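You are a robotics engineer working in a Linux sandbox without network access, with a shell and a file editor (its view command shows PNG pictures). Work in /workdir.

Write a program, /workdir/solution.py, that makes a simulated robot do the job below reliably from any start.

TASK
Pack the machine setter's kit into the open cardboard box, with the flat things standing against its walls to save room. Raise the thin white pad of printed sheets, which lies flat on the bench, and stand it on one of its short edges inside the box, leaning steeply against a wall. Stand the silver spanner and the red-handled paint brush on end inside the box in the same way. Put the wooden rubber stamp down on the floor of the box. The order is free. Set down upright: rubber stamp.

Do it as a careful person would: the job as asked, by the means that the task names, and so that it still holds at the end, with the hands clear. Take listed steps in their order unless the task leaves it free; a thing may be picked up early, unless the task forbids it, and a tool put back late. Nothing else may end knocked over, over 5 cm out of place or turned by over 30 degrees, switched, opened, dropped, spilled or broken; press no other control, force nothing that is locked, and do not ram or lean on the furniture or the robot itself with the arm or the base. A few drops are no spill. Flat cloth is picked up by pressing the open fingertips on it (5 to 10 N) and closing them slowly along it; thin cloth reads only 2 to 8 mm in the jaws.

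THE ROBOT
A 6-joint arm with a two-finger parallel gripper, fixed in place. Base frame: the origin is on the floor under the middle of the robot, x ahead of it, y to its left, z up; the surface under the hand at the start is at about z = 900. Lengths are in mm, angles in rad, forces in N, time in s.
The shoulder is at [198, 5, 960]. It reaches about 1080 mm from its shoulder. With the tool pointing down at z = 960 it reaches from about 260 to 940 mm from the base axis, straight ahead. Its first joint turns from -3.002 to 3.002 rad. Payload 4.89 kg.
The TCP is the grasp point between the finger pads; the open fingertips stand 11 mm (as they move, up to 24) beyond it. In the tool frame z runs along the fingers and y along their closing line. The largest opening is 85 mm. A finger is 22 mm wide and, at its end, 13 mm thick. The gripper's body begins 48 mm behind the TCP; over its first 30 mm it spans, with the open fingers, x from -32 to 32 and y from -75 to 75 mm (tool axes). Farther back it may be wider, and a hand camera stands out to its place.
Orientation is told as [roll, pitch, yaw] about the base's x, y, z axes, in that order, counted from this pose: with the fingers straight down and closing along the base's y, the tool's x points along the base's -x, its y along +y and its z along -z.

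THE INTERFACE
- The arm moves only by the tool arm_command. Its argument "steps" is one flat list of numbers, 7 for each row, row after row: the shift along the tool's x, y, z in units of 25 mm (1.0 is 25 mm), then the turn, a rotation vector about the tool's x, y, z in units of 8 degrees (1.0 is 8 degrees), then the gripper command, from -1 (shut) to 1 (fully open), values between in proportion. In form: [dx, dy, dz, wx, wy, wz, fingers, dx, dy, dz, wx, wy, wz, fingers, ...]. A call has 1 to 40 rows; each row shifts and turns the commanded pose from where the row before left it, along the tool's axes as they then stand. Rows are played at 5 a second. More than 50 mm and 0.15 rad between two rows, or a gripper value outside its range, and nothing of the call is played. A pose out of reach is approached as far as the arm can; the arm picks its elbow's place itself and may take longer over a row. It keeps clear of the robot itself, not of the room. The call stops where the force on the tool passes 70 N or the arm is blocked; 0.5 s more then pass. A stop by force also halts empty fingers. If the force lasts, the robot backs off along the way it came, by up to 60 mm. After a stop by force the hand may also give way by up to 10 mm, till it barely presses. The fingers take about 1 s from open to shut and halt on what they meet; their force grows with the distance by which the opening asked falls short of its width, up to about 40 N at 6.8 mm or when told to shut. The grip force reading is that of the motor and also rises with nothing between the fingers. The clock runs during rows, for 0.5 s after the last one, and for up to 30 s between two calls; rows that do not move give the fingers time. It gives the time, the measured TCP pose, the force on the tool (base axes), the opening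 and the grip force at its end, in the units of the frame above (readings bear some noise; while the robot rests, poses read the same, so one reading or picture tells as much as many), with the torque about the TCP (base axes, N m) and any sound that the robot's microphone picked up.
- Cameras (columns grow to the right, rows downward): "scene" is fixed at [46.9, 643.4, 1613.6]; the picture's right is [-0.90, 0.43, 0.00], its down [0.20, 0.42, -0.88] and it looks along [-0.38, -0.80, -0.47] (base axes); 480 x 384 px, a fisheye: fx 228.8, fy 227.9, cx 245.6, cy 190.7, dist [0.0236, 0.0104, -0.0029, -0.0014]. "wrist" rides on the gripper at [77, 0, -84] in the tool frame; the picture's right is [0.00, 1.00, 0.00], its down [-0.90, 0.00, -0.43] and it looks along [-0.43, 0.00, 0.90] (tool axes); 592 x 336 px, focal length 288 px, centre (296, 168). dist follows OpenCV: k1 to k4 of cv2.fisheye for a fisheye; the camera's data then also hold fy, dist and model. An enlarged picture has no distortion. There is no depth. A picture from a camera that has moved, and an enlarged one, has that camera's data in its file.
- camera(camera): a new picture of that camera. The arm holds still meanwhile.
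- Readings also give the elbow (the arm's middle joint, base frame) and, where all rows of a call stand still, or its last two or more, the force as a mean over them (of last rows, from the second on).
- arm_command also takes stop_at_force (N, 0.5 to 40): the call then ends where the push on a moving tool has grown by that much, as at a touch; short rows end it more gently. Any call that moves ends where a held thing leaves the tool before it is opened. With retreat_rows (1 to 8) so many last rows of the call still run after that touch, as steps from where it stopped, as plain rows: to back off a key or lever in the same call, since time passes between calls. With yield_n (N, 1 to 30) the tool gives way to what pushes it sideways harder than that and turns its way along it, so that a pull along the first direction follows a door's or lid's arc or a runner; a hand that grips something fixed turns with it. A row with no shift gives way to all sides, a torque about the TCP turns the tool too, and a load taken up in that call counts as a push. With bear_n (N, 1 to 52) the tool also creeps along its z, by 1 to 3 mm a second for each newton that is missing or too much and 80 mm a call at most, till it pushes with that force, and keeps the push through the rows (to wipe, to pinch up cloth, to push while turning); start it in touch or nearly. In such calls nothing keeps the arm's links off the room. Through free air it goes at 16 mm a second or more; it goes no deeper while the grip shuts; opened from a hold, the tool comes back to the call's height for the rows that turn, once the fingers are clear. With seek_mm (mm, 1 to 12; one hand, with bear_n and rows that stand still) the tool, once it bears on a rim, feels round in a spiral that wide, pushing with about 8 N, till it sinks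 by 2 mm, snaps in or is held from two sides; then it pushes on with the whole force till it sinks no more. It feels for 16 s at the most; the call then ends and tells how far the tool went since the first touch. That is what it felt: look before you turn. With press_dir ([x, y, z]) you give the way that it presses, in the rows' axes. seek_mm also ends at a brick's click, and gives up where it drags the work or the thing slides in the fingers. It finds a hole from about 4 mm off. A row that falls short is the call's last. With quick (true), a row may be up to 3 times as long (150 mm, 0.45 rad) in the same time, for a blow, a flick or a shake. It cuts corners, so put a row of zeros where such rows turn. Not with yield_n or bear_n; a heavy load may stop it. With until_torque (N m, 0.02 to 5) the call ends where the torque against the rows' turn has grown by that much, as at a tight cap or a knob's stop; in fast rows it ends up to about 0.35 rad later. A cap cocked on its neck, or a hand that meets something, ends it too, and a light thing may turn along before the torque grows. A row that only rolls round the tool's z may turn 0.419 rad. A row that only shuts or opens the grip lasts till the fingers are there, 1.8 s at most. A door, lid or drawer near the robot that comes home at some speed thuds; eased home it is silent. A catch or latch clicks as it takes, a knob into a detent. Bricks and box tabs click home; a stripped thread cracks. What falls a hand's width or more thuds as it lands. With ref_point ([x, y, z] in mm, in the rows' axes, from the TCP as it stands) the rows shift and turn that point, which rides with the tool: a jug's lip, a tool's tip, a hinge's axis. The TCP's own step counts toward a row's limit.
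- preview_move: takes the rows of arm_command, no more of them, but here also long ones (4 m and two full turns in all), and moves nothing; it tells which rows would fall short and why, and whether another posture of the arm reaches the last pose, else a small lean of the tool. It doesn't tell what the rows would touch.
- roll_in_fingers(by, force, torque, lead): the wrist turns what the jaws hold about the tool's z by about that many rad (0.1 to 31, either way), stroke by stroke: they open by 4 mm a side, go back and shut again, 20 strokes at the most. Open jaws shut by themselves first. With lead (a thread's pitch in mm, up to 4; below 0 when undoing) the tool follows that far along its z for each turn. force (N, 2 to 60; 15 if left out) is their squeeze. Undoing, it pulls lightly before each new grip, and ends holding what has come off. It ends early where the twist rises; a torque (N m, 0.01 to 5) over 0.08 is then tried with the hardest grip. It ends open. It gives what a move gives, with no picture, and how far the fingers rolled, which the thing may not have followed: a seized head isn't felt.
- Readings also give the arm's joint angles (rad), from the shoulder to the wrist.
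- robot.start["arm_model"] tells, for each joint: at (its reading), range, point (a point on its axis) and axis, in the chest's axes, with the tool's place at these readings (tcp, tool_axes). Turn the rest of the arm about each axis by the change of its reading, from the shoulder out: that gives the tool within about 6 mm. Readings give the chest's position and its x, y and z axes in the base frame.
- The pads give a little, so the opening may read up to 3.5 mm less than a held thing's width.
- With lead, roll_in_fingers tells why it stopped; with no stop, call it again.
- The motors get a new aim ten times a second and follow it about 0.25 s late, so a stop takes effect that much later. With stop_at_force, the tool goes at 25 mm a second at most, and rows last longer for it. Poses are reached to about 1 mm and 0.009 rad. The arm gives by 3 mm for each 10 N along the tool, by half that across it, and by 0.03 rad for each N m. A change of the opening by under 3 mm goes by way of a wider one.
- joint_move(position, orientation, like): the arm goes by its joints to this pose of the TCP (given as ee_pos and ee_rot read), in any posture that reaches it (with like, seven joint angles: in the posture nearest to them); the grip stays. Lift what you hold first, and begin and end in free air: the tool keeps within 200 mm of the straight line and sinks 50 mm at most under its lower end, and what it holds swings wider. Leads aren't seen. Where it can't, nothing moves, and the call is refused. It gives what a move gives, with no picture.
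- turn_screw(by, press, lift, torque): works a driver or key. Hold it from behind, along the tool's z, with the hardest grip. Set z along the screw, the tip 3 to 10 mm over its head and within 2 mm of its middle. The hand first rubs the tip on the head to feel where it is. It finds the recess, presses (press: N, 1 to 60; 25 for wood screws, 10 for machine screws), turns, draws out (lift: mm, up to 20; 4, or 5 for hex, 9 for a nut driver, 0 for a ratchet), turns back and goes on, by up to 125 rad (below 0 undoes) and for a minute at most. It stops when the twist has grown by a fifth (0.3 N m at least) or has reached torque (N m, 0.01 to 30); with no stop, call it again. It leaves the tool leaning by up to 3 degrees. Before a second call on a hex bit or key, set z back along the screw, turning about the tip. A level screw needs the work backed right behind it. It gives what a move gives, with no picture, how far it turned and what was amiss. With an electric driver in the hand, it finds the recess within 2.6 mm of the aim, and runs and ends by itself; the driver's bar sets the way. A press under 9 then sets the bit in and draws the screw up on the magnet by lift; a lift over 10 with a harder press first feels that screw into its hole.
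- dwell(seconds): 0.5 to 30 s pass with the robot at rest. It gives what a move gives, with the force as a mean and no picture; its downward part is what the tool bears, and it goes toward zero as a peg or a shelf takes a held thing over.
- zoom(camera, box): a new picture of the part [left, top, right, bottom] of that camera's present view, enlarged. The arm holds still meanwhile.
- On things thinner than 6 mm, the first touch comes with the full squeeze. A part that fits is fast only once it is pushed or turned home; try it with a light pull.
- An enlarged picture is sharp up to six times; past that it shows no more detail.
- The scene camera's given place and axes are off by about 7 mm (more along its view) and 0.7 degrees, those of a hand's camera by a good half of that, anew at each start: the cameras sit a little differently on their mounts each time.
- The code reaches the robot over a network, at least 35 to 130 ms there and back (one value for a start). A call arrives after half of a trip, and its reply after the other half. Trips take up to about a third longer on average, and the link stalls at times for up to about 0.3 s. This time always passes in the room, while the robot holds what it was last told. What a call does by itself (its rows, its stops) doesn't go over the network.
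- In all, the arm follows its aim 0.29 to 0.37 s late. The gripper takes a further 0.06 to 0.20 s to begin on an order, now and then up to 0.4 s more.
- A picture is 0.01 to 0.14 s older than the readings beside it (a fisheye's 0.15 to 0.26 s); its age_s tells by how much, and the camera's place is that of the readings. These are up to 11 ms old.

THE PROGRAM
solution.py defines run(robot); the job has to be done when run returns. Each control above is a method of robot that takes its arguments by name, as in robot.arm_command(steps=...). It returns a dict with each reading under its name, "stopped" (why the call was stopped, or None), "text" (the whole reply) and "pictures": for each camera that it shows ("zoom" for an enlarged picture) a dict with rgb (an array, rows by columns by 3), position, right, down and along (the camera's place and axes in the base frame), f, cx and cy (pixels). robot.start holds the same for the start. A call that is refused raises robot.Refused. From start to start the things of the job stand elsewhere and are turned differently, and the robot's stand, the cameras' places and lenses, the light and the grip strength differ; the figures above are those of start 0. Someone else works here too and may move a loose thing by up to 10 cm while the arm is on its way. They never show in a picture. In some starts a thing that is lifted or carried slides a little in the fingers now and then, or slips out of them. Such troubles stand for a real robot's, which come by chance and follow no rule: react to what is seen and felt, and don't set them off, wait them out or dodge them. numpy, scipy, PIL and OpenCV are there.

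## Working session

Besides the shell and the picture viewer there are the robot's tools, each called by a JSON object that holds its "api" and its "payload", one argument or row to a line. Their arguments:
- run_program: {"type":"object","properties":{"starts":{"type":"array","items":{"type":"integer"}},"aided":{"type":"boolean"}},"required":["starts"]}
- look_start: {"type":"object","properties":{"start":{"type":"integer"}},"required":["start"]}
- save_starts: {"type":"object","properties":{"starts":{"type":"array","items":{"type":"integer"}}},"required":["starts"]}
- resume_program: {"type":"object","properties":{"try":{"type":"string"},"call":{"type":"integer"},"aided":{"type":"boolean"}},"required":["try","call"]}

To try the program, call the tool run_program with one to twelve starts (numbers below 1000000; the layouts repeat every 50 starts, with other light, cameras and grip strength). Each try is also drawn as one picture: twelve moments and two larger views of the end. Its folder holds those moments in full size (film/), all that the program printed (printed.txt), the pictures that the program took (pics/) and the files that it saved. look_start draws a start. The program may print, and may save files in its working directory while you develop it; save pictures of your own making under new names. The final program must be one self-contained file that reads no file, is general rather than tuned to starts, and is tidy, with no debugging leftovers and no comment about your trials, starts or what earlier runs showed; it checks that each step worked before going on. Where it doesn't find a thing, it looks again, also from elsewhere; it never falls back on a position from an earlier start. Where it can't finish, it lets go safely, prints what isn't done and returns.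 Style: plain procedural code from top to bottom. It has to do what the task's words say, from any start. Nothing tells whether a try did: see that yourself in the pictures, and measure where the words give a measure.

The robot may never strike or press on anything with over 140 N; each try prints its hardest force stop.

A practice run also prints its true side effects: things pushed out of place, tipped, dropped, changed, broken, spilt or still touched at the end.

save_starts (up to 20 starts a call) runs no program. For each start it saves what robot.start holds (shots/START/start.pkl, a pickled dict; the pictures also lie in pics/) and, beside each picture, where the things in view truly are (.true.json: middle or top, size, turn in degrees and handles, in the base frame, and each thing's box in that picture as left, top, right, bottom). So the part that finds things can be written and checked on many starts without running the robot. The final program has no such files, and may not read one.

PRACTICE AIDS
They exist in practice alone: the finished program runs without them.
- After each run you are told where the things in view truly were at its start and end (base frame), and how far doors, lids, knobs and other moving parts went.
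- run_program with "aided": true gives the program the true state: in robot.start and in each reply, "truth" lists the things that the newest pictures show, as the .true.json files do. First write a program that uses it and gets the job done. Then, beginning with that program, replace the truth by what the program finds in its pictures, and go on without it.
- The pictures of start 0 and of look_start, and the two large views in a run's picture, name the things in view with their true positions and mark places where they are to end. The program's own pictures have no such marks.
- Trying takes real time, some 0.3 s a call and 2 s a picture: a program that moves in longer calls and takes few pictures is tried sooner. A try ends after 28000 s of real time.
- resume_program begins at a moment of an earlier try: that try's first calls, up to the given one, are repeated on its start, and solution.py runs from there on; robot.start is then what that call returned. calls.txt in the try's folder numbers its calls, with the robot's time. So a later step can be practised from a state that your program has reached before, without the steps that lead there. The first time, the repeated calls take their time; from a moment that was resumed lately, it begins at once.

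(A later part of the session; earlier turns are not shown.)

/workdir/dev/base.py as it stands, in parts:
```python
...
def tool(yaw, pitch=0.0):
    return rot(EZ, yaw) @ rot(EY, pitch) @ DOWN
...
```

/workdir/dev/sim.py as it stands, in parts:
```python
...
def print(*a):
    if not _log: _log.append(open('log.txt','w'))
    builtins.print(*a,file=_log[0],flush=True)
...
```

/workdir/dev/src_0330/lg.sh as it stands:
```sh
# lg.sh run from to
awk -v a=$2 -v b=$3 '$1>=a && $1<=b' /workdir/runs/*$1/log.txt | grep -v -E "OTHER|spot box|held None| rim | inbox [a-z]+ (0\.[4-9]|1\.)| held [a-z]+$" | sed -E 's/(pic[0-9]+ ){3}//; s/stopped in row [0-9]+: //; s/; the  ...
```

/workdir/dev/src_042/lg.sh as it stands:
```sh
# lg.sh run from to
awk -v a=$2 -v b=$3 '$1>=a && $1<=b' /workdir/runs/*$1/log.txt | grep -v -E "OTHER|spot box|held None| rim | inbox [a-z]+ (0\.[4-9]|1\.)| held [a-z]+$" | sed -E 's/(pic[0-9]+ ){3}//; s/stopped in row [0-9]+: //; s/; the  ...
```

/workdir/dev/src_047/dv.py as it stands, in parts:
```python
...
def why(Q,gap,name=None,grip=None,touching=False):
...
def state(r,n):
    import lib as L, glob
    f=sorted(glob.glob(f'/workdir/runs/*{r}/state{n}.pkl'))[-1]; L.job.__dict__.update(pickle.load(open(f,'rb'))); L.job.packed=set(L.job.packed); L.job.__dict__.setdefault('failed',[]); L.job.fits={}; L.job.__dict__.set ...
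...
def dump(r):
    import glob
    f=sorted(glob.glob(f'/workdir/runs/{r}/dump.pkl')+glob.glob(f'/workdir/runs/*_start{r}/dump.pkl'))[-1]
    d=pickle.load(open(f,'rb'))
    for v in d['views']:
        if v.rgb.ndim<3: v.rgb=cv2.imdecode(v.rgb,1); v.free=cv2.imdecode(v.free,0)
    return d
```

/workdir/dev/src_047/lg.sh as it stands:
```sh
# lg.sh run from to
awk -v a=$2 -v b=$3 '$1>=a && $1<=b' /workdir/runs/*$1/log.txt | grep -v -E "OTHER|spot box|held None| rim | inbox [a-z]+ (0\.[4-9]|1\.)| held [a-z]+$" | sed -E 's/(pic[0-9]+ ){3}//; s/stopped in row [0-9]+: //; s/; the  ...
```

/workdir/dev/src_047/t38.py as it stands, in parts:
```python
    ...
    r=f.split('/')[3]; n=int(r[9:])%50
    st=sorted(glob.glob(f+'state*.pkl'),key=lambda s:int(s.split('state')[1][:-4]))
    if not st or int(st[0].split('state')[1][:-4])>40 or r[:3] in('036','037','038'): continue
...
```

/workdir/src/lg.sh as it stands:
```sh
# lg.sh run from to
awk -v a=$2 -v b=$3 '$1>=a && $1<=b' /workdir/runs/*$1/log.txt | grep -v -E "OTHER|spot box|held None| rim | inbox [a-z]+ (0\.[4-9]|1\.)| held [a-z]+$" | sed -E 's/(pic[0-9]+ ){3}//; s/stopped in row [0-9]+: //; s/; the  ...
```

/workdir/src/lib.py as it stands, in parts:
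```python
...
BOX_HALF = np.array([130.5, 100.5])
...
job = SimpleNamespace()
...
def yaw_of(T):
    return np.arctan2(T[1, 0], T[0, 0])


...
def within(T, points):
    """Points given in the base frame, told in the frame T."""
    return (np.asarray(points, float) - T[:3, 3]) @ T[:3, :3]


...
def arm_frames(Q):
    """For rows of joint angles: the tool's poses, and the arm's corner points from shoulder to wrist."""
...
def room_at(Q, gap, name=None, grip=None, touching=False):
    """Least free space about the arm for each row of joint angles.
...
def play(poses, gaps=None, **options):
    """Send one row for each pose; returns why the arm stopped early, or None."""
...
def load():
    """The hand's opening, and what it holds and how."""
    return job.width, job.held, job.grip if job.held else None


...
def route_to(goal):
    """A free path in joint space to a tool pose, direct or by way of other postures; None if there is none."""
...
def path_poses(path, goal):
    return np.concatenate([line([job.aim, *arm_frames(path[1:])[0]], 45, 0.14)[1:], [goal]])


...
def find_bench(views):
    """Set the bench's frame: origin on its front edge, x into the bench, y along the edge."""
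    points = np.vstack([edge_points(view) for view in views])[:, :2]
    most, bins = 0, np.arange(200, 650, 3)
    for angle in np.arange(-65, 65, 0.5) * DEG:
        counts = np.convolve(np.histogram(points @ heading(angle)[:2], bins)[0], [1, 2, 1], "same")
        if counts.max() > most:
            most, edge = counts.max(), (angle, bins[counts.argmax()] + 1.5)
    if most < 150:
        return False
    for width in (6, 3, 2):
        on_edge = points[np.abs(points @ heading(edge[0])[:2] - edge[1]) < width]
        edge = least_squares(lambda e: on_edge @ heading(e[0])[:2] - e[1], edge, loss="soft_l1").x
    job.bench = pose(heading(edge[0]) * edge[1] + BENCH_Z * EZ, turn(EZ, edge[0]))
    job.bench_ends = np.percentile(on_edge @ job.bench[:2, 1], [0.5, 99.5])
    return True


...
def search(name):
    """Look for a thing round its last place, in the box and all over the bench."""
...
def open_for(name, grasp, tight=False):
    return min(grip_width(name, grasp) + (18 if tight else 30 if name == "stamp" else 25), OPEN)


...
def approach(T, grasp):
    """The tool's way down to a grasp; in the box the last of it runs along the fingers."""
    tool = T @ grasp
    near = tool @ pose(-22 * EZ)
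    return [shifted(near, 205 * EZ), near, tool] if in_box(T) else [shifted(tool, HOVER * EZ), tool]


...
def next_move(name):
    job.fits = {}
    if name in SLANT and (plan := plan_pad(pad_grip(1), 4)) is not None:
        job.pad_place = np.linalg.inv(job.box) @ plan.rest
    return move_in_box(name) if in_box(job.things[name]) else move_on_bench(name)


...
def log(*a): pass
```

```bash
cd /workdir/src; sh lg.sh 049_start350 0 350 150
```

```text
 54 spot brush 0.85 [701.8 -60.1 908.5 y129.1] err [-0.2 1.6] 1.1 tilt 0 pic15
 54 spot pad 0.92 [565.2 -150.4 903.0 y-154.1] err [0.4 1.4] -0.1 tilt 0 pic15
 54 spot spanner 0.71 [898.9 125.3 904.5 y126.7] err [ 0.3 -0.1] 0.7 tilt 1 pic15
 54 spot stamp 0.87 [201.2 -708.1 939.0 y19.4] err [1.3 1.8] 2.4 tilt 0 pic15
 82 move stamp take call35
 90 MOVED box [ 399. -501. 1000.] 125.00 -> [ 336. -664. 1042.] 78.00 tilt 62 pic17
 90 spot stamp 0.00 None
 97 spot stamp 0.00 None
 123 deep stamp 0.34 [459.9 -602.8 928.8 y-102.8] pic24 err [-278.7 -22.7] 60.2 tilt 0 my 108 dz -10 pic24
 138 spot stamp 0.00 None
 143 spot stamp 0.36 [227.1 -851.9 916.5 y22.2] err [ 16.8 147.5] 5.2 tilt 0 pic26
 147 MOVED box [ 336. -664. 1042.] 78.00 -> [ 344. -646. 1041.] 78.00 tilt 64 pic27
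 147 spot stamp 0.70 [297.6 -507.3 939.0 y2.1] err [-151.4 -161.5] -14.9 tilt 0 pic27
 147 move stamp None call57
 203 spot brush 0.85 [701.2 -59.9 908.5 y129.3] err [0.4 2. ] 1.3 tilt 0 pic43
 203 spot pad 0.93 [565.3 -150.1 903.0 y-154.0] err [0.2 1.1] -0.0 tilt 0 pic43
 203 spot spanner 0.70 [898.7 125.5 904.5 y126.7] err [ 0.5 -0.1] 0.7 tilt 1 pic43
 203 spot stamp 0.51 [201.1 -709.8 939.0 y-170.6] err [0. 4.] -7.6 tilt 0 pic43
 203 setback stamp the hand has no room to take the stamp call91
 228 move brush take call92
 238 spot brush 0.88 [703.8 -60.4 908.5 y128.9] err [-1.6 0.3] 0.9 tilt 0 pic44
 245 touch 0.19
 249 shut 30.80 27.34
 252 grip 0.82 [-0.8 -0.7 0.2 -0.3] 2.89 pic45 inhand [48. 0.9 66.7] model [46.6 0.8 65.3] tilt 0 model 0
 261 call103 STOP the held thing left the tool [] rows 29 p [480.5, -441.8, 1248.2] w 0.0 held brush since 11.8
 261 call103 SLIP brush [48. 0.9 66.7] -> [ 33.8 -28.4 361.5] w 0.0 tilt 0 since 11.8 z 1248.2
 261 setback brush the brush slipped out of the fingers call103
 265 MOVED brush [702. -58. 974.] 128.00 -> [ 533. -323. 908.] 144.00 tilt 0 pic46
 265 spot brush 0.87 [534.6 -326.7 908.5 y145.4] err [-3.5 2.1] 1.4 tilt 0 pic46
 265 move brush shift call106
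 270 spot brush 0.86 [534.8 -323.0 908.5 y144.8] err [-1.4 -1.1] 0.8 tilt 0 pic47
 277 touch 0.11
 282 shut 51.30 49.00
 300 move brush take call121
 303 MOVED brush [ 533. -323. 908.] 144.00 -> [ 513. -304. 908.] 134.00 tilt 0 pic48
 303 spot brush 0.85 [506.8 -303.9 908.5 y134.5] err [4.4 4.4] 0.5 tilt 0 pic48
 310 touch 0.17
 314 shut 29.20 26.98
 317 grip 0.74 [ 2. -1.5 -3.9 0.2] 8.85 pic49 inhand [47. 3.4 55.7] model [50.5 -0.3 58. ] tilt 0 model 0
 325 call132 SLIP brush [47. 3.4 55.7] -> [56.5 6.5 20. ] w 29.2 tilt 41 since 11.5 z 1314.1
 325 MOVED box [ 344. -646. 1041.] 78.00 -> [ 278. -709. 1044.] 103.00 tilt 58 pic50
 325 MOVED stamp [ 200. -706. 939.] -163.00 -> [ 159. -710. 939.] -165.00 tilt 0 pic50
 325 over pic50 inhand [56.5 6.5 20. ] model [46. 1.4 57.4] tilt 41 model 76 call133
 325 grip 0.49 [-2.7 -5.2 7.1 -0. ] 16.67 pic50 inhand [56.5 6.5 20. ] model [46. 1.4 57.4] tilt 41 model 76
 328 over pic51 inhand [56.6 6.9 19.8] model [53.2 6.1 59. ] tilt 45 model 76 call135
 331 call136 SLIP brush [56.6 6.9 19.8] -> [200.1 198.5 285.7] w 3.7 tilt 32 since 17.2 z 1284.9
 331 setback brush the brush slipped out of the fingers call136
 340 MOVED box [ 278. -709. 1044.] 103.00 -> [ 274. -710. 1043.] 103.00 tilt 60 pic52
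 340 MOVED brush [ 389. -676. 1268.] 166.00 -> [ 501. -448. 908.] 151.00 tilt 179 pic52
 340 MOVED stamp [ 159. -710. 939.] -165.00 -> [ 152. -711. 939.] -164.00 tilt 0 pic52
 348 setback brush the box was not found again call145
```

View /workdir/runs/049_start350/film.png

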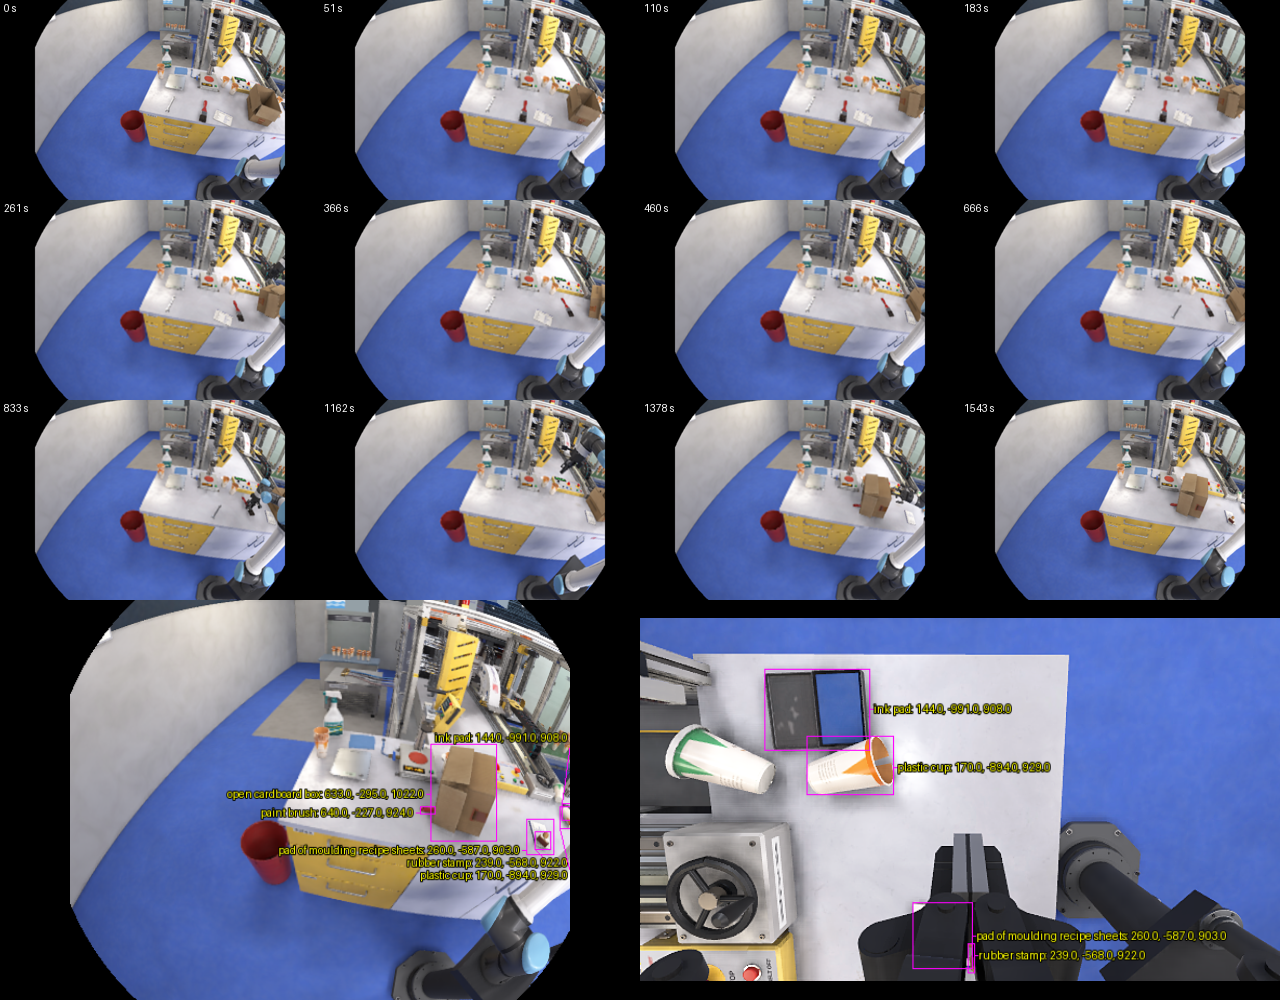

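```bash
cd /workdir/src; awk '$1<=100' ../runs/049_start350/log.txt | cut -c1-200; sed -n '28,40p' ../runs/049_start350/calls.txt | tr '\n' ';'; ls ../runs/049_start350/film; cat > t46.py <<'E'
from dv import *
from lib import *
state('049_start350',35); job.gap=job.width
print('box',job.box[:3,3],np.degrees(yaw_of(job.box)),'tool',job.tool[:3,3].round(),job.joints)
m=next_move('stamp'); T=job.things['stamp']; goal=approach(T,m[1])[0]; print(m[0],goal.round(2))
p=route_to(goal); P=arm_frames(p)[0]
r=room_at(p,*load())
for q,t,x in zip(p,P,r): print(q.round(2),t[:3,3].round(),within(job.box,t[:3,3]).round(),x.round(),why(q[None],job.width)[:70])
E
python t46.py
```

```text
  33.7 spot box 0.70 [398.3 -506.3 1100.0 y-54.8] err [-2.   1.1] 0.2 tilt None pic13
  54.4 spot brush 0.85 [701.8 -60.1 908.5 y129.1] err [-0.2  1.6] 1.1 tilt 0 pic15
  54.4 spot pad 0.92 [565.2 -150.4 903.0 y-154.1] err [0.4 1.4] -0.1 tilt 0 pic15
  54.4 spot spanner 0.71 [898.9 125.3 904.5 y126.7] err [ 0.3 -0.1] 0.7 tilt 1 pic15
  54.4 spot stamp 0.87 [201.2 -708.1 939.0 y19.4] err [1.3 1.8] 2.4 tilt 0 pic15
  82.5 spot box 0.89 [397.3 -504.7 1100.0 y-54.7] err [-0.2  1. ] 0.3 tilt None pic16
  82.5 move stamp take call35
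  90.1 MOVED box [ 399. -501. 1000.] 125.00 -> [ 336. -664. 1042.] 78.00 tilt 62 pic17
  90.1 OTHER plastic cup [ 266. -859.  957.] tilt 14 nearest 19.52 pic17
  90.1 spot stamp 0.00 None
  97.2 OTHER cup lid [ 325. -842. 1007.] tilt 11 nearest 65.46 pic18
  97.2 spot stamp 0.00 None
28 33.8 s camera;29 51.1 s arm_command;30 52.0 s arm_command;31 52.1 s camera;32 54.4 s arm_command;33 54.5 s camera;34 82.5 s arm_command;35 82.5 s camera;36 90.1 s arm_command;37 90.1 s camera;38 97.2 s arm_command;39 97.3 s camera;40 100.8 s arm_command;00_0s.png
01_51s.png
02_110s.png
03_183s.png
04_261s.png
05_366s.png
06_460s.png
07_666s.png
08_833s.png
09_1162s.png
10_1378s.png
11_1543s.png
box [ 397.32473118 -504.74577069  900.        ] -54.69484522904935 tool [ 439. -478. 1326.] [-1.007  0.412  0.604  1.031  1.861 -1.623]
take [[ 9.4000e-01  3.3000e-01  0.0000e+00  2.0124e+02]
 [ 3.3000e-01 -9.4000e-01  0.0000e+00 -7.0808e+02]
 [ 0.0000e+00  0.0000e+00 -1.0000e+00  1.0300e+03]
 [ 0.0000e+00  0.0000e+00  0.0000e+00  1.0000e+00]]
[-1.01  0.41  0.6   1.03  1.86 -1.62] [ 439. -478. 1326.] [  3.  49. 426.] 78.0 mast 107 row 0/1 link13 at [-221.    5.  449.] total 78
[-1.03  0.42  0.62  1.05  1.85 -1.53] [ 435. -489. 1316.] [  9.  40. 416.] 75.0 mast 106 row 0/1 link13 at [-220.    1.  449.] total 75
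[-1.04  0.42  0.64  1.08  1.84 -1.43] [ 431. -500. 1307.] [ 16.  30. 407.] 72.0 mast 104 row 0/1 link13 at [-219.   -2.  448.] total 72
[-1.06  0.43  0.66  1.1   1.83 -1.34] [ 427. -511. 1298.] [ 22.  20. 398.] 69.0 mast 103 row 0/1 link13 at [-219.   -6.  447.] total 69
[-1.08  0.43  0.68  1.12  1.82 -1.24] [ 422. -522. 1288.] [ 28.  10. 388.] 66.0 mast 101 row 0/1 link13 at [-218.   -9.  446.] total 66
[-1.1   0.43  0.7   1.14  1.81 -1.15] [ 417. -532. 1279.] [ 34.  -0. 379.] 65.0 mast 100 row 0/1 link13 at [-217.  -13.  446.] total 65
[-1.12  0.44  0.71  1.17  1.8  -1.05] [ 411. -543. 1269.] [ 39. -11. 369.] 65.0 mast 98 row 0/1 link13 at [-217.  -17.  445.] total 65
[-1.14  0.44  0.73  1.19  1.79 -0.95] [ 405. -553. 1260.] [ 44. -21. 360.] 65.0 mast 97 row 0/1 link13 at [-216.  -20.  444.] total 65
[-1.15  0.45  0.75  1.21  1.78 -0.86] [ 399. -563. 1250.] [ 48. -32. 350.] 66.0 mast 95 row 0/1 link13 at [-216.  -24.  443.] total 66
[-1.17  0.45  0.77  1.23  1.77 -0.76] [ 393. -572. 1240.] [ 53. -43. 340.] 68.0 mast 94 row 0/1 link13 at [-215.  -28.  442.] total 68
[-1.19  0.46  0.79  1.25  1.76 -0.67] [ 386. -582. 1231.] [ 56. -54. 331.] 71.0 mast 92 row 0/1 link13 at [-215.  -32.  441.] total 71
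[-1.21  0.46  0.81  1.28  1.75 -0.57] [ 379. -591. 1221.] [ 60. -65. 321.] 75.0 mast 91 row 0/1 link13 at [-215.  -36.  441.] total 75
[-1.23  0.47  0.82  1.3   1.74 -0.48] [ 372. -600. 1211.] [ 63. -76. 311.] 79.0 box 89 row 0/1 [-4. -6. 17.  7.] at [ 261. -171.  295.] total 79
[-1.25  0.47  0.84  1.32  1.74 -0.38] [ 364. -609. 1201.] [ 65. -87. 301.] 78.0 box 78 row 0/1 [-4.  6. 17.  7.] at [ 262. -170.  283.] total 78
[-1.27  0.47  0.86  1.34  1.73 -0.29] [ 356. -617. 1191.] [ 68. -99. 291.] 66.0 box 66 row 0/1 [-4.  6. 17.  7.] at [ 263. -182.  273.] total 66
[-1.28  0.48  0.88  1.37  1.72 -0.19] [ 348. -625. 1181.] [  70. -110.  281.] 56.0 box 56 row 0/1 [-4.  6. 17.  7.] at [ 263. -194.  263.] total 56
[-1.3   0.48  0.9   1.39  1.71 -0.09] [ 339. -633. 1171.] [  71. -121.  271.] 47.0 box 47 row 0/1 [ 4.  6. 17.  7.] at [ 255. -202.  253.] total 47
[-1.32  0.49  0.92  1.41  1.7   0.  ] [ 331. -640. 1161.] [  72. -133.  261.] 40.0 box 40 row 0/1 [ 4.  6. 17.  7.] at [ 255. -214.  243.] total 40
[-1.34  0.49  0.93  1.43  1.69  0.1 ] [ 322. -648. 1151.] [  73. -144.  251.] 38.0 box 38 row 0/1 [ 4.  6. 17.  7.] at [ 255. -225.  233.] total 38
[-1.36  0.5   0.95  1.46  1.68  0.19] [ 313. -655. 1141.] [  73. -156.  241.] 40.0 box 40 row 0/1 [ 4.  6. 17.  7.] at [ 254. -236.  223.] total 40
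[-1.38  0.5   0.97  1.48  1.67  0.29] [ 303. -661. 1131.] [  73. -167.  231.] 47.0 box 47 row 0/1 [ 4.  6. 17.  7.] at [ 253. -247.  213.] total 47
[-1.39  0.51  0.99  1.5   1.66  0.38] [ 294. -667. 1120.] [  73. -179.  220.] 51.0 box 51 row 0/1 [  0.  63. -44.  13.] at [ 304. -227.  259.] total 51
[-1.41  0.51  1.01  1.52  1.65  0.48] [ 284. -673. 1110.] [  72. -190.  210.] 52.0 box 52 row 0/1 [  0.  63. -44.  13.] at [ 305. -245.  250.] total 52
[-1.43  0.52  1.03  1.55  1.64  0.57] [ 274. -679. 1100.] [  71. -201.  200.] 59.0 box 59 row 0/1 [  0.  63. -44.  13.] at [ 305. -263.  241.] total 59
[-1.45  0.52  1.04  1.57  1.63  0.67] [ 264. -684. 1090.] [  69. -212.  190.] 65.0 box 65 row 0/1 [ 82.   0. -97.  22.] at [ 224. -213.  284.] total 65
[-1.47  0.52  1.06  1.59  1.62  0.77] [ 254. -689. 1080.] [  67. -224.  180.] 59.0 box 59 row 0/1 [ 82.   0. -97.  22.] at [ 229. -223.  274.] total 59
[-1.49  0.53  1.08  1.61  1.61  0.86] [ 243. -694. 1070.] [  65. -235.  170.] 55.0 box 55 row 0/1 [ 82.   0. -97.  22.] at [ 234. -234.  264.] total 55
[-1.51  0.53  1.1   1.63  1.6   0.96] [ 233. -698. 1060.] [  63. -246.  160.] 54.0 box 54 row 0/1 [ 82.   0. -97.  22.] at [ 239. -245.  255.] total 54
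[-1.52  0.54  1.12  1.66  1.59  1.05] [ 223. -702. 1050.] [  60. -256.  150.] 51.0 other 51 row 0/1 [-4. -6. 17.  7.] at [ 216. -342.  133.] total 51
[-1.54  0.54  1.14  1.68  1.58  1.15] [ 212. -705. 1040.] [  56. -267.  140.] 40.0 other 40 row 0/1 [-4. -6. 17.  7.] at [ 211. -351.  123.] total 40
[-1.56  0.55  1.16  1.7   1.57  1.24] [ 201. -708. 1030.] [  53. -278.  130.] 30.0 other 30 row 0/1 [ 4.  6. 17.  7.] at [ 221. -358.  113.] total 30
```

```bash
cd /workdir/src; cat > t47.py <<'E'
import glob,re,numpy as np
n=0;tot=0
for f in sorted(glob.glob('/workdir/runs/0[2-4]*/log.txt')):
    L=open(f).read().splitlines(); tot+=1
    for i,l in enumerate(L):
        m=re.search(r'MOVED (box|stamp|brush|pad|spanner) \[(.*?)\] (\S+) -> \[(.*?)\] (\S+) tilt (\S+)',l)
        if m and m[1]=='box':
            a,b=np.array(m[2].split(),float),np.array(m[4].split(),float)
            if np.linalg.norm(a-b)>30:
                prev=[x for x in L[:i] if ' move ' in x or ' over ' in x or 'spot box' in x][-1:] 
                print(f.split('/')[3],l.split()[0],(b-a)[:2],m[6],l.split()[-1],'|',' '.join(prev[0].split()[:4]) if prev else ''); n+=1; break
print(n,tot)
E
python t47.py; cd ../runs/049_start350; ls pics | sed -n '33,44p' | tr '\n' ' '
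```

```text
022_start117 56.6 [ 50. -17.] 0 pic11 | 26.6 spot box 0.65
039_start167 109.6 [ 27. -27.] 0 pic12 | 69.8 move box shift
041_start181 300.2 [ 26. -27.] 0 pic51 | 259.5 move box shift
042_start217 122.4 [ 26. -26.] 0 pic16 | 85.3 move box shift
043_start224 45.1 [ 46. -82.] 0 pic11 | 28.9 spot box 0.61
047_start267 41.5 [ 32. -62.] 0 pic11 | 27.3 spot box 0.67
049_start350 90.1 [ -63. -163.] 62 pic17 | 82.5 move stamp take
7 145
037_wrist.json 037_wrist.png 039_wrist.json 039_wrist.png 042_wrist.json 042_wrist.png 045_wrist.json 045_wrist.png 048_wrist.json 048_wrist.png 050_wrist.json 050_wrist.png 
```

```bash
cd /workdir/src; cat > x_probe3.py <<'E'

def log(*a): pass
def run(robot):
    import pickle
    vars(job).update(pickle.load(open('/workdir/runs/049_start350/state35.pkl','rb'))); job.robot=robot
    m=next_move('stamp'); T=job.things['stamp']; goal=approach(T,m[1])[0]; job.gap=open_for('stamp',m[1])
    P=path_poses(route_to(goal),goal)
    for k in range(0,len(P),3):
        st=play(P[k:k+3]); r=robot.camera(camera='wrist')
        t=[(t['centre'],t['yaw'],t['tilt']) for t in r['truth']+job.reply.get('truth',[]) if 'cardboard' in t['name']]
        print(k,job.tool[:3,3].round(),job.joints.round(2),st,job.reply['ft_force'],t[:1])
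E
sh mk.sh x_probe3.py; cat mk.sh; cat x_res2.py | head -30
```

```text
cd /workdir/src && cat a_head.py b_pics.py c_find.py c_grip.py c_hbox.py d_*.py > core.py && (cat core.py; echo; echo 'def log(*a): pass') > lib.py && cat core.py ${1:-x_dev.py} > ../solution.py && python -m py_compile ../solution.py

def _run(robot):
    job.__dict__.update(pickle.load(open('/workdir/runs/%s/state%d.pkl'%RES,'rb')),robot=robot); note(robot.start)
    job.__dict__.setdefault('box_shifted',False); job.lost=set(job.lost)
    exec(PRE,globals())
    print(pack_all())
```

{"api": "resume_program", "payload": {
  "try": "049_start350",
  "call": 35,
  "aided": true
}}

```text
start 350: the program crashed; ended at 96 s after 19 calls; force stops 0; side effects: carton was pushed out of place; carton is still touched; picture: runs/050_start350/film.png
truly, at the start (base frame, mm): pad of moulding recipe sheets middle [565.0, -149.0, 903.0], turned -154.0 degrees; open cardboard box middle [399.0, -501.0, 1000.0], turned 125.0 degrees; spanner middle [899.0, 125.0, 904.0], turned 126.0 degrees; paint brush middle [703.0, -59.0, 908.0], turned 128.0 degrees; rubber stamp middle [202.0, -706.0, 939.0], turned -163.0 degrees; carton top [398.0, -504.0, 906.0], turned 125.0 degrees
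truly, at the end (base frame, mm): pad of moulding recipe sheets middle [565.0, -149.0, 903.0], turned -154.0 degrees; open cardboard box middle [342.0, -601.0, 1026.0], turned 105.0 degrees; spanner middle [899.0, 125.0, 904.0], turned 126.0 degrees; paint brush middle [703.0, -59.0, 908.0], turned 128.0 degrees; ink pad middle [146.0, -987.0, 908.0], turned -135.0 degrees; red emergency stop button middle [566.0, -827.0, 968.0], slid to 0.0 (shut 0.0, open 6.0); red main switch middle [658.0, -735.0, 957.0], turned to 0.0 degrees (shut -90.0, open 0.0)
truly, parts that move: tester ram slides from 0 (shut) to 58 (open) mm: 0 at the start, 0 to 0 on the way, 0 at the end; green test key slides from 0 (shut) to 3 (open) mm: -0 at the start, -0 to -0 on the way, -0 at the end; black forward key slides from 0 (shut) to 3 (open) mm: -0 at the start, -0 to -0 on the way, -0 at the end; feed handwheel turns from 0 (shut) to 360 (open) degrees: -0 at the start, -0 to -0 on the way, -0 at the end; yellow reset key slides from 0 (shut) to 3 (open) mm: -0 at the start, -0 to -0 on the way, -0 at the end; blue find part key slides from 0 (shut) to 3 (open) mm: -0 at the start, -0 to -0 on the way, -0 at the end; green belt on key slides from 0 (shut) to 3 (open) mm: -0 at the start, -0 to -0 on the way, -0 at the end; red belt off key slides from 0 (shut) to 3 (open) mm: -0 at the start, -0 to -0 on the way, -0 at the end
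0 [ 427. -512. 1299.] [-1.06  0.43  0.65  1.09  1.83 -1.34] None [0.0, 0.4, 0.5] [([399.0, -501.0, 1000.0], 125.0, 0)]
3 [ 411. -544. 1271.] [-1.12  0.44  0.7   1.15  1.8  -1.05] None [-0.7, -0.3, -0.6] [([399.0, -501.0, 1000.0], 125.0, 0)]
6 [ 393. -573. 1241.] [-1.17  0.46  0.76  1.23  1.78 -0.76] None [0.5, 0.1, 0.0] [([399.0, -501.0, 1000.0], 125.0, 0)]
9 [ 371. -600. 1212.] [-1.23  0.46  0.82  1.3   1.75 -0.48] None [-0.4, -0.6, 0.6] [([399.0, -501.0, 1000.0], 125.0, 0)]
12 [ 348. -625. 1180.] [-1.28  0.48  0.88  1.37  1.72 -0.19] None [0.3, 0.6, -0.5] [([399.0, -501.0, 1000.0], 125.0, 0)]
15 [ 321. -647. 1150.] [-1.34  0.49  0.94  1.44  1.68  0.09] None [0.3, -0.2, 0.3] [([318.0, -549.0, 1000.0], 124.0, 0)]
18 [ 293. -669. 1120.] [-1.4   0.51  0.99  1.5   1.66  0.38] None [0.0, -0.3, 0.7] [([318.0, -549.0, 1000.0], 124.0, 0)]
21 [ 264. -684. 1093.] [-1.45  0.52  1.03  1.56  1.62  0.67] None [1.6, 0.7, 6.7] [([344.0, -580.0, 1005.0], 113.0, 3)]
24 [ 246. -693. 1080.] [-1.48  0.52  1.06  1.6   1.62  0.83] stopped in row 3: the held thing left the tool; the commanded pose is now the measured one [-0.9, -0.2, 4.4] [([341.0, -602.0, 1026.0], 105.0, 17)]
Traceback (most recent call last):
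  File "solution.py", line 2473, in run
    st=play(P[k:k+3]); r=robot.camera(camera='wrist')
  File "solution.py", line 374, in play
    raise Setback(f"a move was refused: {refusal}") from None
<run_path>.Setback: a move was refused: row 1 steps farther than a row can; nothing moved
```

```bash
cd /workdir/src; sh mk.sh; sh lg.sh 049_start346 80 135 150; echo; sh lg.sh 049_start348 80 125 150; echo; sh lg.sh 049_start346 600 752 150;  echo; sh lg.sh 049_start353 670 830 150; echo; sh lg.sh 049_start352 320 600 150 | grep -v "spot pad 0.[0-4]"
```

```text
 90 spot stamp 0.91 [122.3 -818.8 939.0 y73.0] err [-0.9 -1.1] 4.0 tilt 0 pic17
 99 shut 30.90 32.00
 116 call43 STOP the held thing left the tool [] rows 40 p [101.0, -653.0, 1154.3] w 0.0 held stamp since 16.5
 116 call43 SLIP stamp [ 1.1 0.4 21.5] -> [ 63.5 -13.2 1159.2] w 0.0 tilt 94 since 16.5 z 1154.3
 116 setback stamp the stamp slipped out of the fingers call43
 121 MOVED stamp [ 123. -820. 939.] -111.00 -> [-375. -848. 16.] 173.00 tilt 89 pic18
 121 spot stamp 0.00 None

 93 spot stamp 0.89 [281.1 -1009.3 939.0 y90.7] err [-0.7 -0.9] 0.7 tilt 0 pic16
 102 shut 31.20 32.00
 112 call42 STOP the held thing left the tool [] rows 36 p [87.5, -1023.2, 1026.2] w 0.0 held stamp since 9.7
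 112 call42 SLIP stamp [-17.2 -0.2 27.5] -> [-654. 325.6 809.7] w 0.0 tilt 86 since 9.7 z 1026.2
 112 setback stamp the stamp slipped out of the fingers call42
 116 MOVED stamp [ 282. -1010. 939.] -90.00 -> [ -318. -1374. 16.] -111.00 tilt 89 pic17
 116 spot stamp 0.00 None

 600 touch 0.01
 604 shut 12.90 12.60
 607 grip 0.82 [-0.3 1.3 0.2 -1.8] 3.43 pic71 inhand [23.4 -0.8 56.9] model [23.3 -0.2 55.9] tilt 0 model 1
 616 call243 STOP the held thing left the tool [] rows 40 p [672.7, -71.7, 1086.1] w 0.0 held spanner since 11.9
 616 call243 SLIP spanner [23.4 -0.8 56.9] -> [-84.7 62.9 150.1] w 0.0 tilt 1 since 11.9 z 1086.1
 616 setback spanner the spanner slipped out of the fingers call243
 620 MOVED spanner [860. 113. 972.] -74.00 -> [679. -50. 904.] -84.00 tilt 1 pic72
 620 spot spanner 0.60 [678.8 -48.2 904.5 y-82.2] err [-1.8 -0. ] 1.8 tilt 1 pic72
 620 move spanner take call246
 626 spot spanner 0.87 [677.2 -50.1 904.5 y-84.4] err [-0.1 -1.8] -0.4 tilt 1 pic73
 634 touch 0.21
 637 shut 13.00 12.60
 640 grip 0.87 [-0.2 0.2 0.1 -0.5] 1.68 pic74 inhand [25.8 -0.5 57.3] model [25.3 0.9 56.4] tilt 0 model 0
 655 call257 STOP the held thing left the tool [] rows 40 p [451.6, -472.7, 1262.0] w 0.0 held spanner since 17.9
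 655 call257 SLIP spanner [25.8 -0.5 57.3] -> [117.5 67.9 340.5] w 0.0 tilt 1 since 17.9 z 1262.0
 655 setback spanner the spanner slipped out of the fingers call257
 661 MOVED spanner [677. -52. 973.] -84.00 -> [ 530. -466. 904.] 155.00 tilt 1 pic75
 671 deep spanner 0.34 [445.4 -480.7 982.7 y164.1] pic79 err [70.4 49.1] 9.1 tilt 1 my 73 dz 79 pic79
 699 spot spanner 0.57 [528.8 -466.1 904.5 y155.3] err [1. 0.6] 0.3 tilt 1 pic80
 699 move spanner None call270
 750 spot spanner 0.43 [529.9 -462.4 904.5 y150.7] err [ 1.7 -3.2] -4.3 tilt 1 pic96
 750 spot stamp 0.44 [566.5 -592.4 939.0 y20.5] err [-903.3 -368.5] 27.5 tilt 89 pic96
 750 setback spanner the hand has no room to take the spanner call302

 681 call235 STOP the held thing left the tool [] rows 35 p [497.4, -401.2, 1251.9] w 0.0 held spanner since 16.3
 681 call235 SLIP spanner [21.4 -0.8 55. ] -> [124.9 27.8 322. ] w 0.0 tilt 90 since 16.3 z 1251.9
 681 setback spanner the spanner slipped out of the fingers call235
 685 MOVED spanner [962. 172. 972.] 77.00 -> [ 546. -355. 912.] 78.00 tilt 90 pic64
 685 spot spanner 0.28 [549.8 -359.4 904.5 y-102.1] err [-3.5 -4.6] 179.9 tilt 90 pic64
 708 deep spanner 0.35 [384.6 -447.1 980.8 y-177.0] pic69 err [-123.7 138.8] 105.0 tilt 90 my 69 dz 69 pic69
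 733 spot spanner 0.35 [775.4 -595.4 904.5 y135.3] err [-187.4 -274.4] 57.3 tilt 90 pic70
 739 spot spanner 0.30 [156.5 -255.2 904.5 y-9.4] err [ 16.6 401.7] -87.4 tilt 90 pic71
 745 spot spanner 0.45 [614.1 -702.0 904.5 y-122.4] err [-325.3 -138.8] 159.6 tilt 90 pic72
 750 spot spanner 0.41 [780.9 -712.2 904.5 y49.6] err [-300.5 -304.1] -28.4 tilt 90 pic73
 808 spot spanner 0.52 [1045.5 -135.6 904.5 y137.2] err [ 318.4 -443. ] 59.2 tilt 90 pic89
 825 spot spanner 0.26 [1069.0 -161.7 904.5 y137.9] err [ 297.8 -471.4] 59.9 tilt 90 pic90
 825 setback spanner the spanner was not found call293

 328 over pic34 inhand [ 0.7 0.2 74.7] model [ 0. 0. 73.5] tilt 98 model 98 call109
 336 call110 STOP the held thing left the tool [] rows 40 p [465.6, -82.2, 1109.5] w 0.0 held pad since 30.6
 336 call110 SLIP pad [ 0.7 0.2 74.7] -> [ 1.5 -1.2 129.5] w 0.0 tilt 90 since 30.6 z 1109.5
 336 setback pad the pad slipped out of the fingers call110
 340 MOVED pad [ 451. -87. 1203.] -166.00 -> [462. -84. 980.] 17.00 tilt 90 pic35
 349 deep pad 0.46 [442.9 -90.0 976.4 y105.0] pic39 err [-20. -0.2] 88.0 tilt 90 my 58 dz -4 pic39
 431 setback pad the pad was not found call164
 448 deep pad 0.67 [454.8 -85.3 980.1 y-145.4] pic65 err [-7.3 0.8] -162.4 tilt 90 my 90 dz 0 pic65
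 448 move spanner shift call175
 466 spot spanner 0.98 [423.9 726.0 904.5 y61.4] err [-0.1 0. ] -0.6 tilt 1 pic66
 473 touch 0.19
 477 shut 13.50 12.60
 496 move spanner take call190
 503 MOVED spanner [424. 726. 904.] 62.00 -> [478. 687. 904.] 61.00 tilt 1 pic67
 503 spot spanner 0.99 [476.7 687.0 904.5 y61.1] err [-0.7 1.1] 0.1 tilt 1 pic67
 510 touch -0.01
 514 shut 12.50 12.60
 518 grip 0.95 [ 0.5 -0.1 1.1 0.7] 2.63 pic68 inhand [27. -0.2 53.2] model [27.1 -0.1 51.4] tilt 1 model 1
 531 over pic69 inhand [26.7 0.6 52. ] model [27.1 -0.1 51.4] tilt 77 model 76 call202
 531 grip 0.85 [ 0.7 0.1 -0.1 -0.9] 2.59 pic69 inhand [26.7 0.6 52. ] model [27.1 -0.1 51.4] tilt 77 model 76
 537 grip 0.89 [ 1. 0.1 -0.2 -0.2] 2.65 pic70 inhand [26. -0.3 52.5] model [27.1 -0.1 51.4] tilt 77 model 76
 547 floor True 0.42
 547 grip 0.78 [-0.3 -0.2 -2.8 -0.3] 4.07 pic71 inhand [27.1 -0.3 52.5] model [27.4 -0.1 51.7] tilt 77 model 76
 559 END {'pad', 'stamp', 'spanner', 'brush'}
 559 cpu 147.77
 559 TRUE {'pad': (90, [906.0, 1054.0]), 'spanner': (76, [905.0, 1077.0]), 'brush': (76, [905.0, 1123.0]), 'stamp': (0, [906.0, 984.0])}
```

```bash
cd /workdir/src; cat > t48.py <<'E'
from dv import *
from lib import *
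import glob,re,collections
rows=[];holds=collections.Counter()
for f in sorted(glob.glob('/workdir/runs/0[34]*/log.txt')):
    run=f.split('/')[3]
    src=open(f.replace('log.txt','solution.py')).read()
    if 'PICK' in src or 'RES' in src: continue
    L=open(f).read().splitlines()
    sts=sorted(glob.glob(f.replace('log.txt','state*.pkl')),key=lambda s:int(re.search(r'state(\d+)',s)[1]))
    if not sts: continue
    for i,l in enumerate(L):
        if ' held ' in l and len(l.split())==3: holds[l.split()[2]]+=1
        m=re.search(r'call(\d+) STOP .*left the tool.* p \[(.*?)\] w \S+ held (stamp|brush|pad|spanner) since (\S+)',l)
        if not m: continue
        s=[s for s in sts if int(re.search(r'state(\d+)',s)[1])>=int(m[1])]
        if not s: continue
        j=pickle.load(open(s[0],'rb')); p=np.array(m[2].split(','),float)
        land=None
        for x in L[i:i+25]:
            k=re.search(r'MOVED %s \[(.*?)\] \S+ -> \[(.*?)\] \S+ tilt (\S+)'%m[3],x)
            if k: land=np.array(k[2].split(),float); tilt=k[3]; break
        rows.append((m[3],run,within(j['bench'],p),np.degrees(np.arccos(-j['tool'][2,2])),None if land is None else within(j['bench'],land),tilt if land is not None else '',float(m[4]),land is not None and np.all(np.abs(within(j['box'],land)[:2])<BOX_HALF),j['bench_ends'],j['bench'][:3,:3].T@j['tool'][:3,2]))
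print(holds,collections.Counter(r[0] for r in rows))
pickle.dump(rows,open('/tmp/drops.pkl','wb'))
for r in rows:
    if r[0]=='stamp': print(r[1],r[2].round(),'tilt',round(r[3]),r[9][:2].round(1),'off',None if r[4] is None else (r[4]-r[2]*[1,1,0]).round(),r[5],r[6],'BOX' if r[7] else '')
E
python t48.py
```

```text
Counter() Counter()
```

```bash
cd /workdir/src; sed -i "s/if 'PICK' in src or 'RES' in src/if 'NPICK' in src or 'RES=' in src or '%RES' in src/" t48.py; python t48.py
```

```text
Counter({'spanner': 152, 'brush': 143, 'stamp': 124, 'pad': 95}) Counter({'spanner': 45, 'brush': 29, 'stamp': 23, 'pad': 22})
033_start134 [ 197. -540.  130.] tilt 0 [-0.  0.] off [-52.  34.  16.] 89 3.8 
033_start135 [ 183. -177.  185.] tilt 0 [ 0. -0.] off [18. -3. 45.] 0 23.4 BOX
033_start138 [186. -98. 291.] tilt 0 [0. 0.] off [-34. -65.  28.] 108 19.2 BOX
033_start141 [ 233. -150.  127.] tilt 0 [0. 0.] off [-6.  0. 45.] 0 22.4 BOX
035_start153 [ 137. -283.  165.] tilt 15 [-0.2  0.1] off [-75. -29.  16.] 89 14.2 
035_start153 [ 153. -350.  110.] tilt 65 [0.1 0.9] off [ 56. -23.  39.] 0 16.4 
035_start160 [ 143. -345.  102.] tilt 14 [-0.2  0. ] off [ 69. -63.  16.] 89 10.0 
039_start166 [193. -59. 126.] tilt 30 [-0.5  0. ] off [ 4. 65. 22.] 89 19.6 BOX
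039_start166 [160. 315. 110.] tilt 52 [-0.7 -0.4] off [60. 43. 16.] 89 18.9 
039_start171 [ 193. -552.  206.] tilt 16 [ 0.1 -0.3] off [121. 105.  16.] 89 24.0 
042_start208 [  61. -564.  128.] tilt 0 [-0.  0.] off [-56.  82.  21.] 110 4.4 
043_start219 [203. -54. 292.] tilt 30 [-0.5  0.1] off [ 83. -56.  22.] 89 16.9 BOX
043_start220 [ 162. -175.  281.] tilt 8 [-0.1 -0.1] off [ -97. -297.   16.] 89 13.3 
043_start227 [214.  14. 214.] tilt 0 [ 0. -0.] off [  7. -77.  30.] 112 23.2 BOX
047_start269 [200. -55. 118.] tilt 30 [-0.5  0.1] off [-4.  7. 45.] 0 19.5 BOX
047_start276 [ 163. -361.  202.] tilt 9 [-0.1 -0.1] off [-20.  56.  39.] 0 14.5 
049_start346 [ 156. -390.  254.] tilt 13 [-0.2 -0.1] off [-199. -475. -884.] 89 16.5 
049_start348 [ 358. -661.  126.] tilt 50 [ 0.7 -0.4] off [ -38. -535. -884.] 89 9.7 
049_start349 [159.  -9. 289.] tilt 0 [0. 0.] off [  13. -108.   28.] 108 24.2 BOX
049_start349 [164. 182. 261.] tilt 14 [-0.1  0.2] off [-56. -80.  28.] 108 16.3 BOX
049_start349 [ 96. 546. 130.] tilt 0 [ 0. -0.] off [ 6. -1. 39.] 0 3.4 
049_start350 [ 178. -143.  132.] tilt 40 [-0.5  0.4] off [-33.  63.  39.] 0 13.6 
049_start350 [ 194. -185.  240.] tilt 18 [-0.2  0.2] off [-53. -48.  22.] 89 14.5 
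```

```bash
cd /workdir/src; cat v5.py; python v5.py 049_start346:75,80 049_start353:64,70 049_start352:35,65
```

```text
from dv import *
rows=[]
for spec in sys.argv[1:]:
    r,ns=spec.split(':'); d=dump(r); ns=ns.split(','); k=0.62 if len(ns)>2 else 1.0
    rows.append(np.hstack([cv2.resize(d['views'][int(n)].rgb,None,fx=k,fy=k,interpolation=cv2.INTER_AREA) for n in ns]))
w=max(r.shape[1] for r in rows)
cv2.imwrite('/workdir/tmp.png',np.vstack([np.pad(r,((0,0),(0,w-r.shape[1]),(0,0))) for r in rows])[...,::-1])
```

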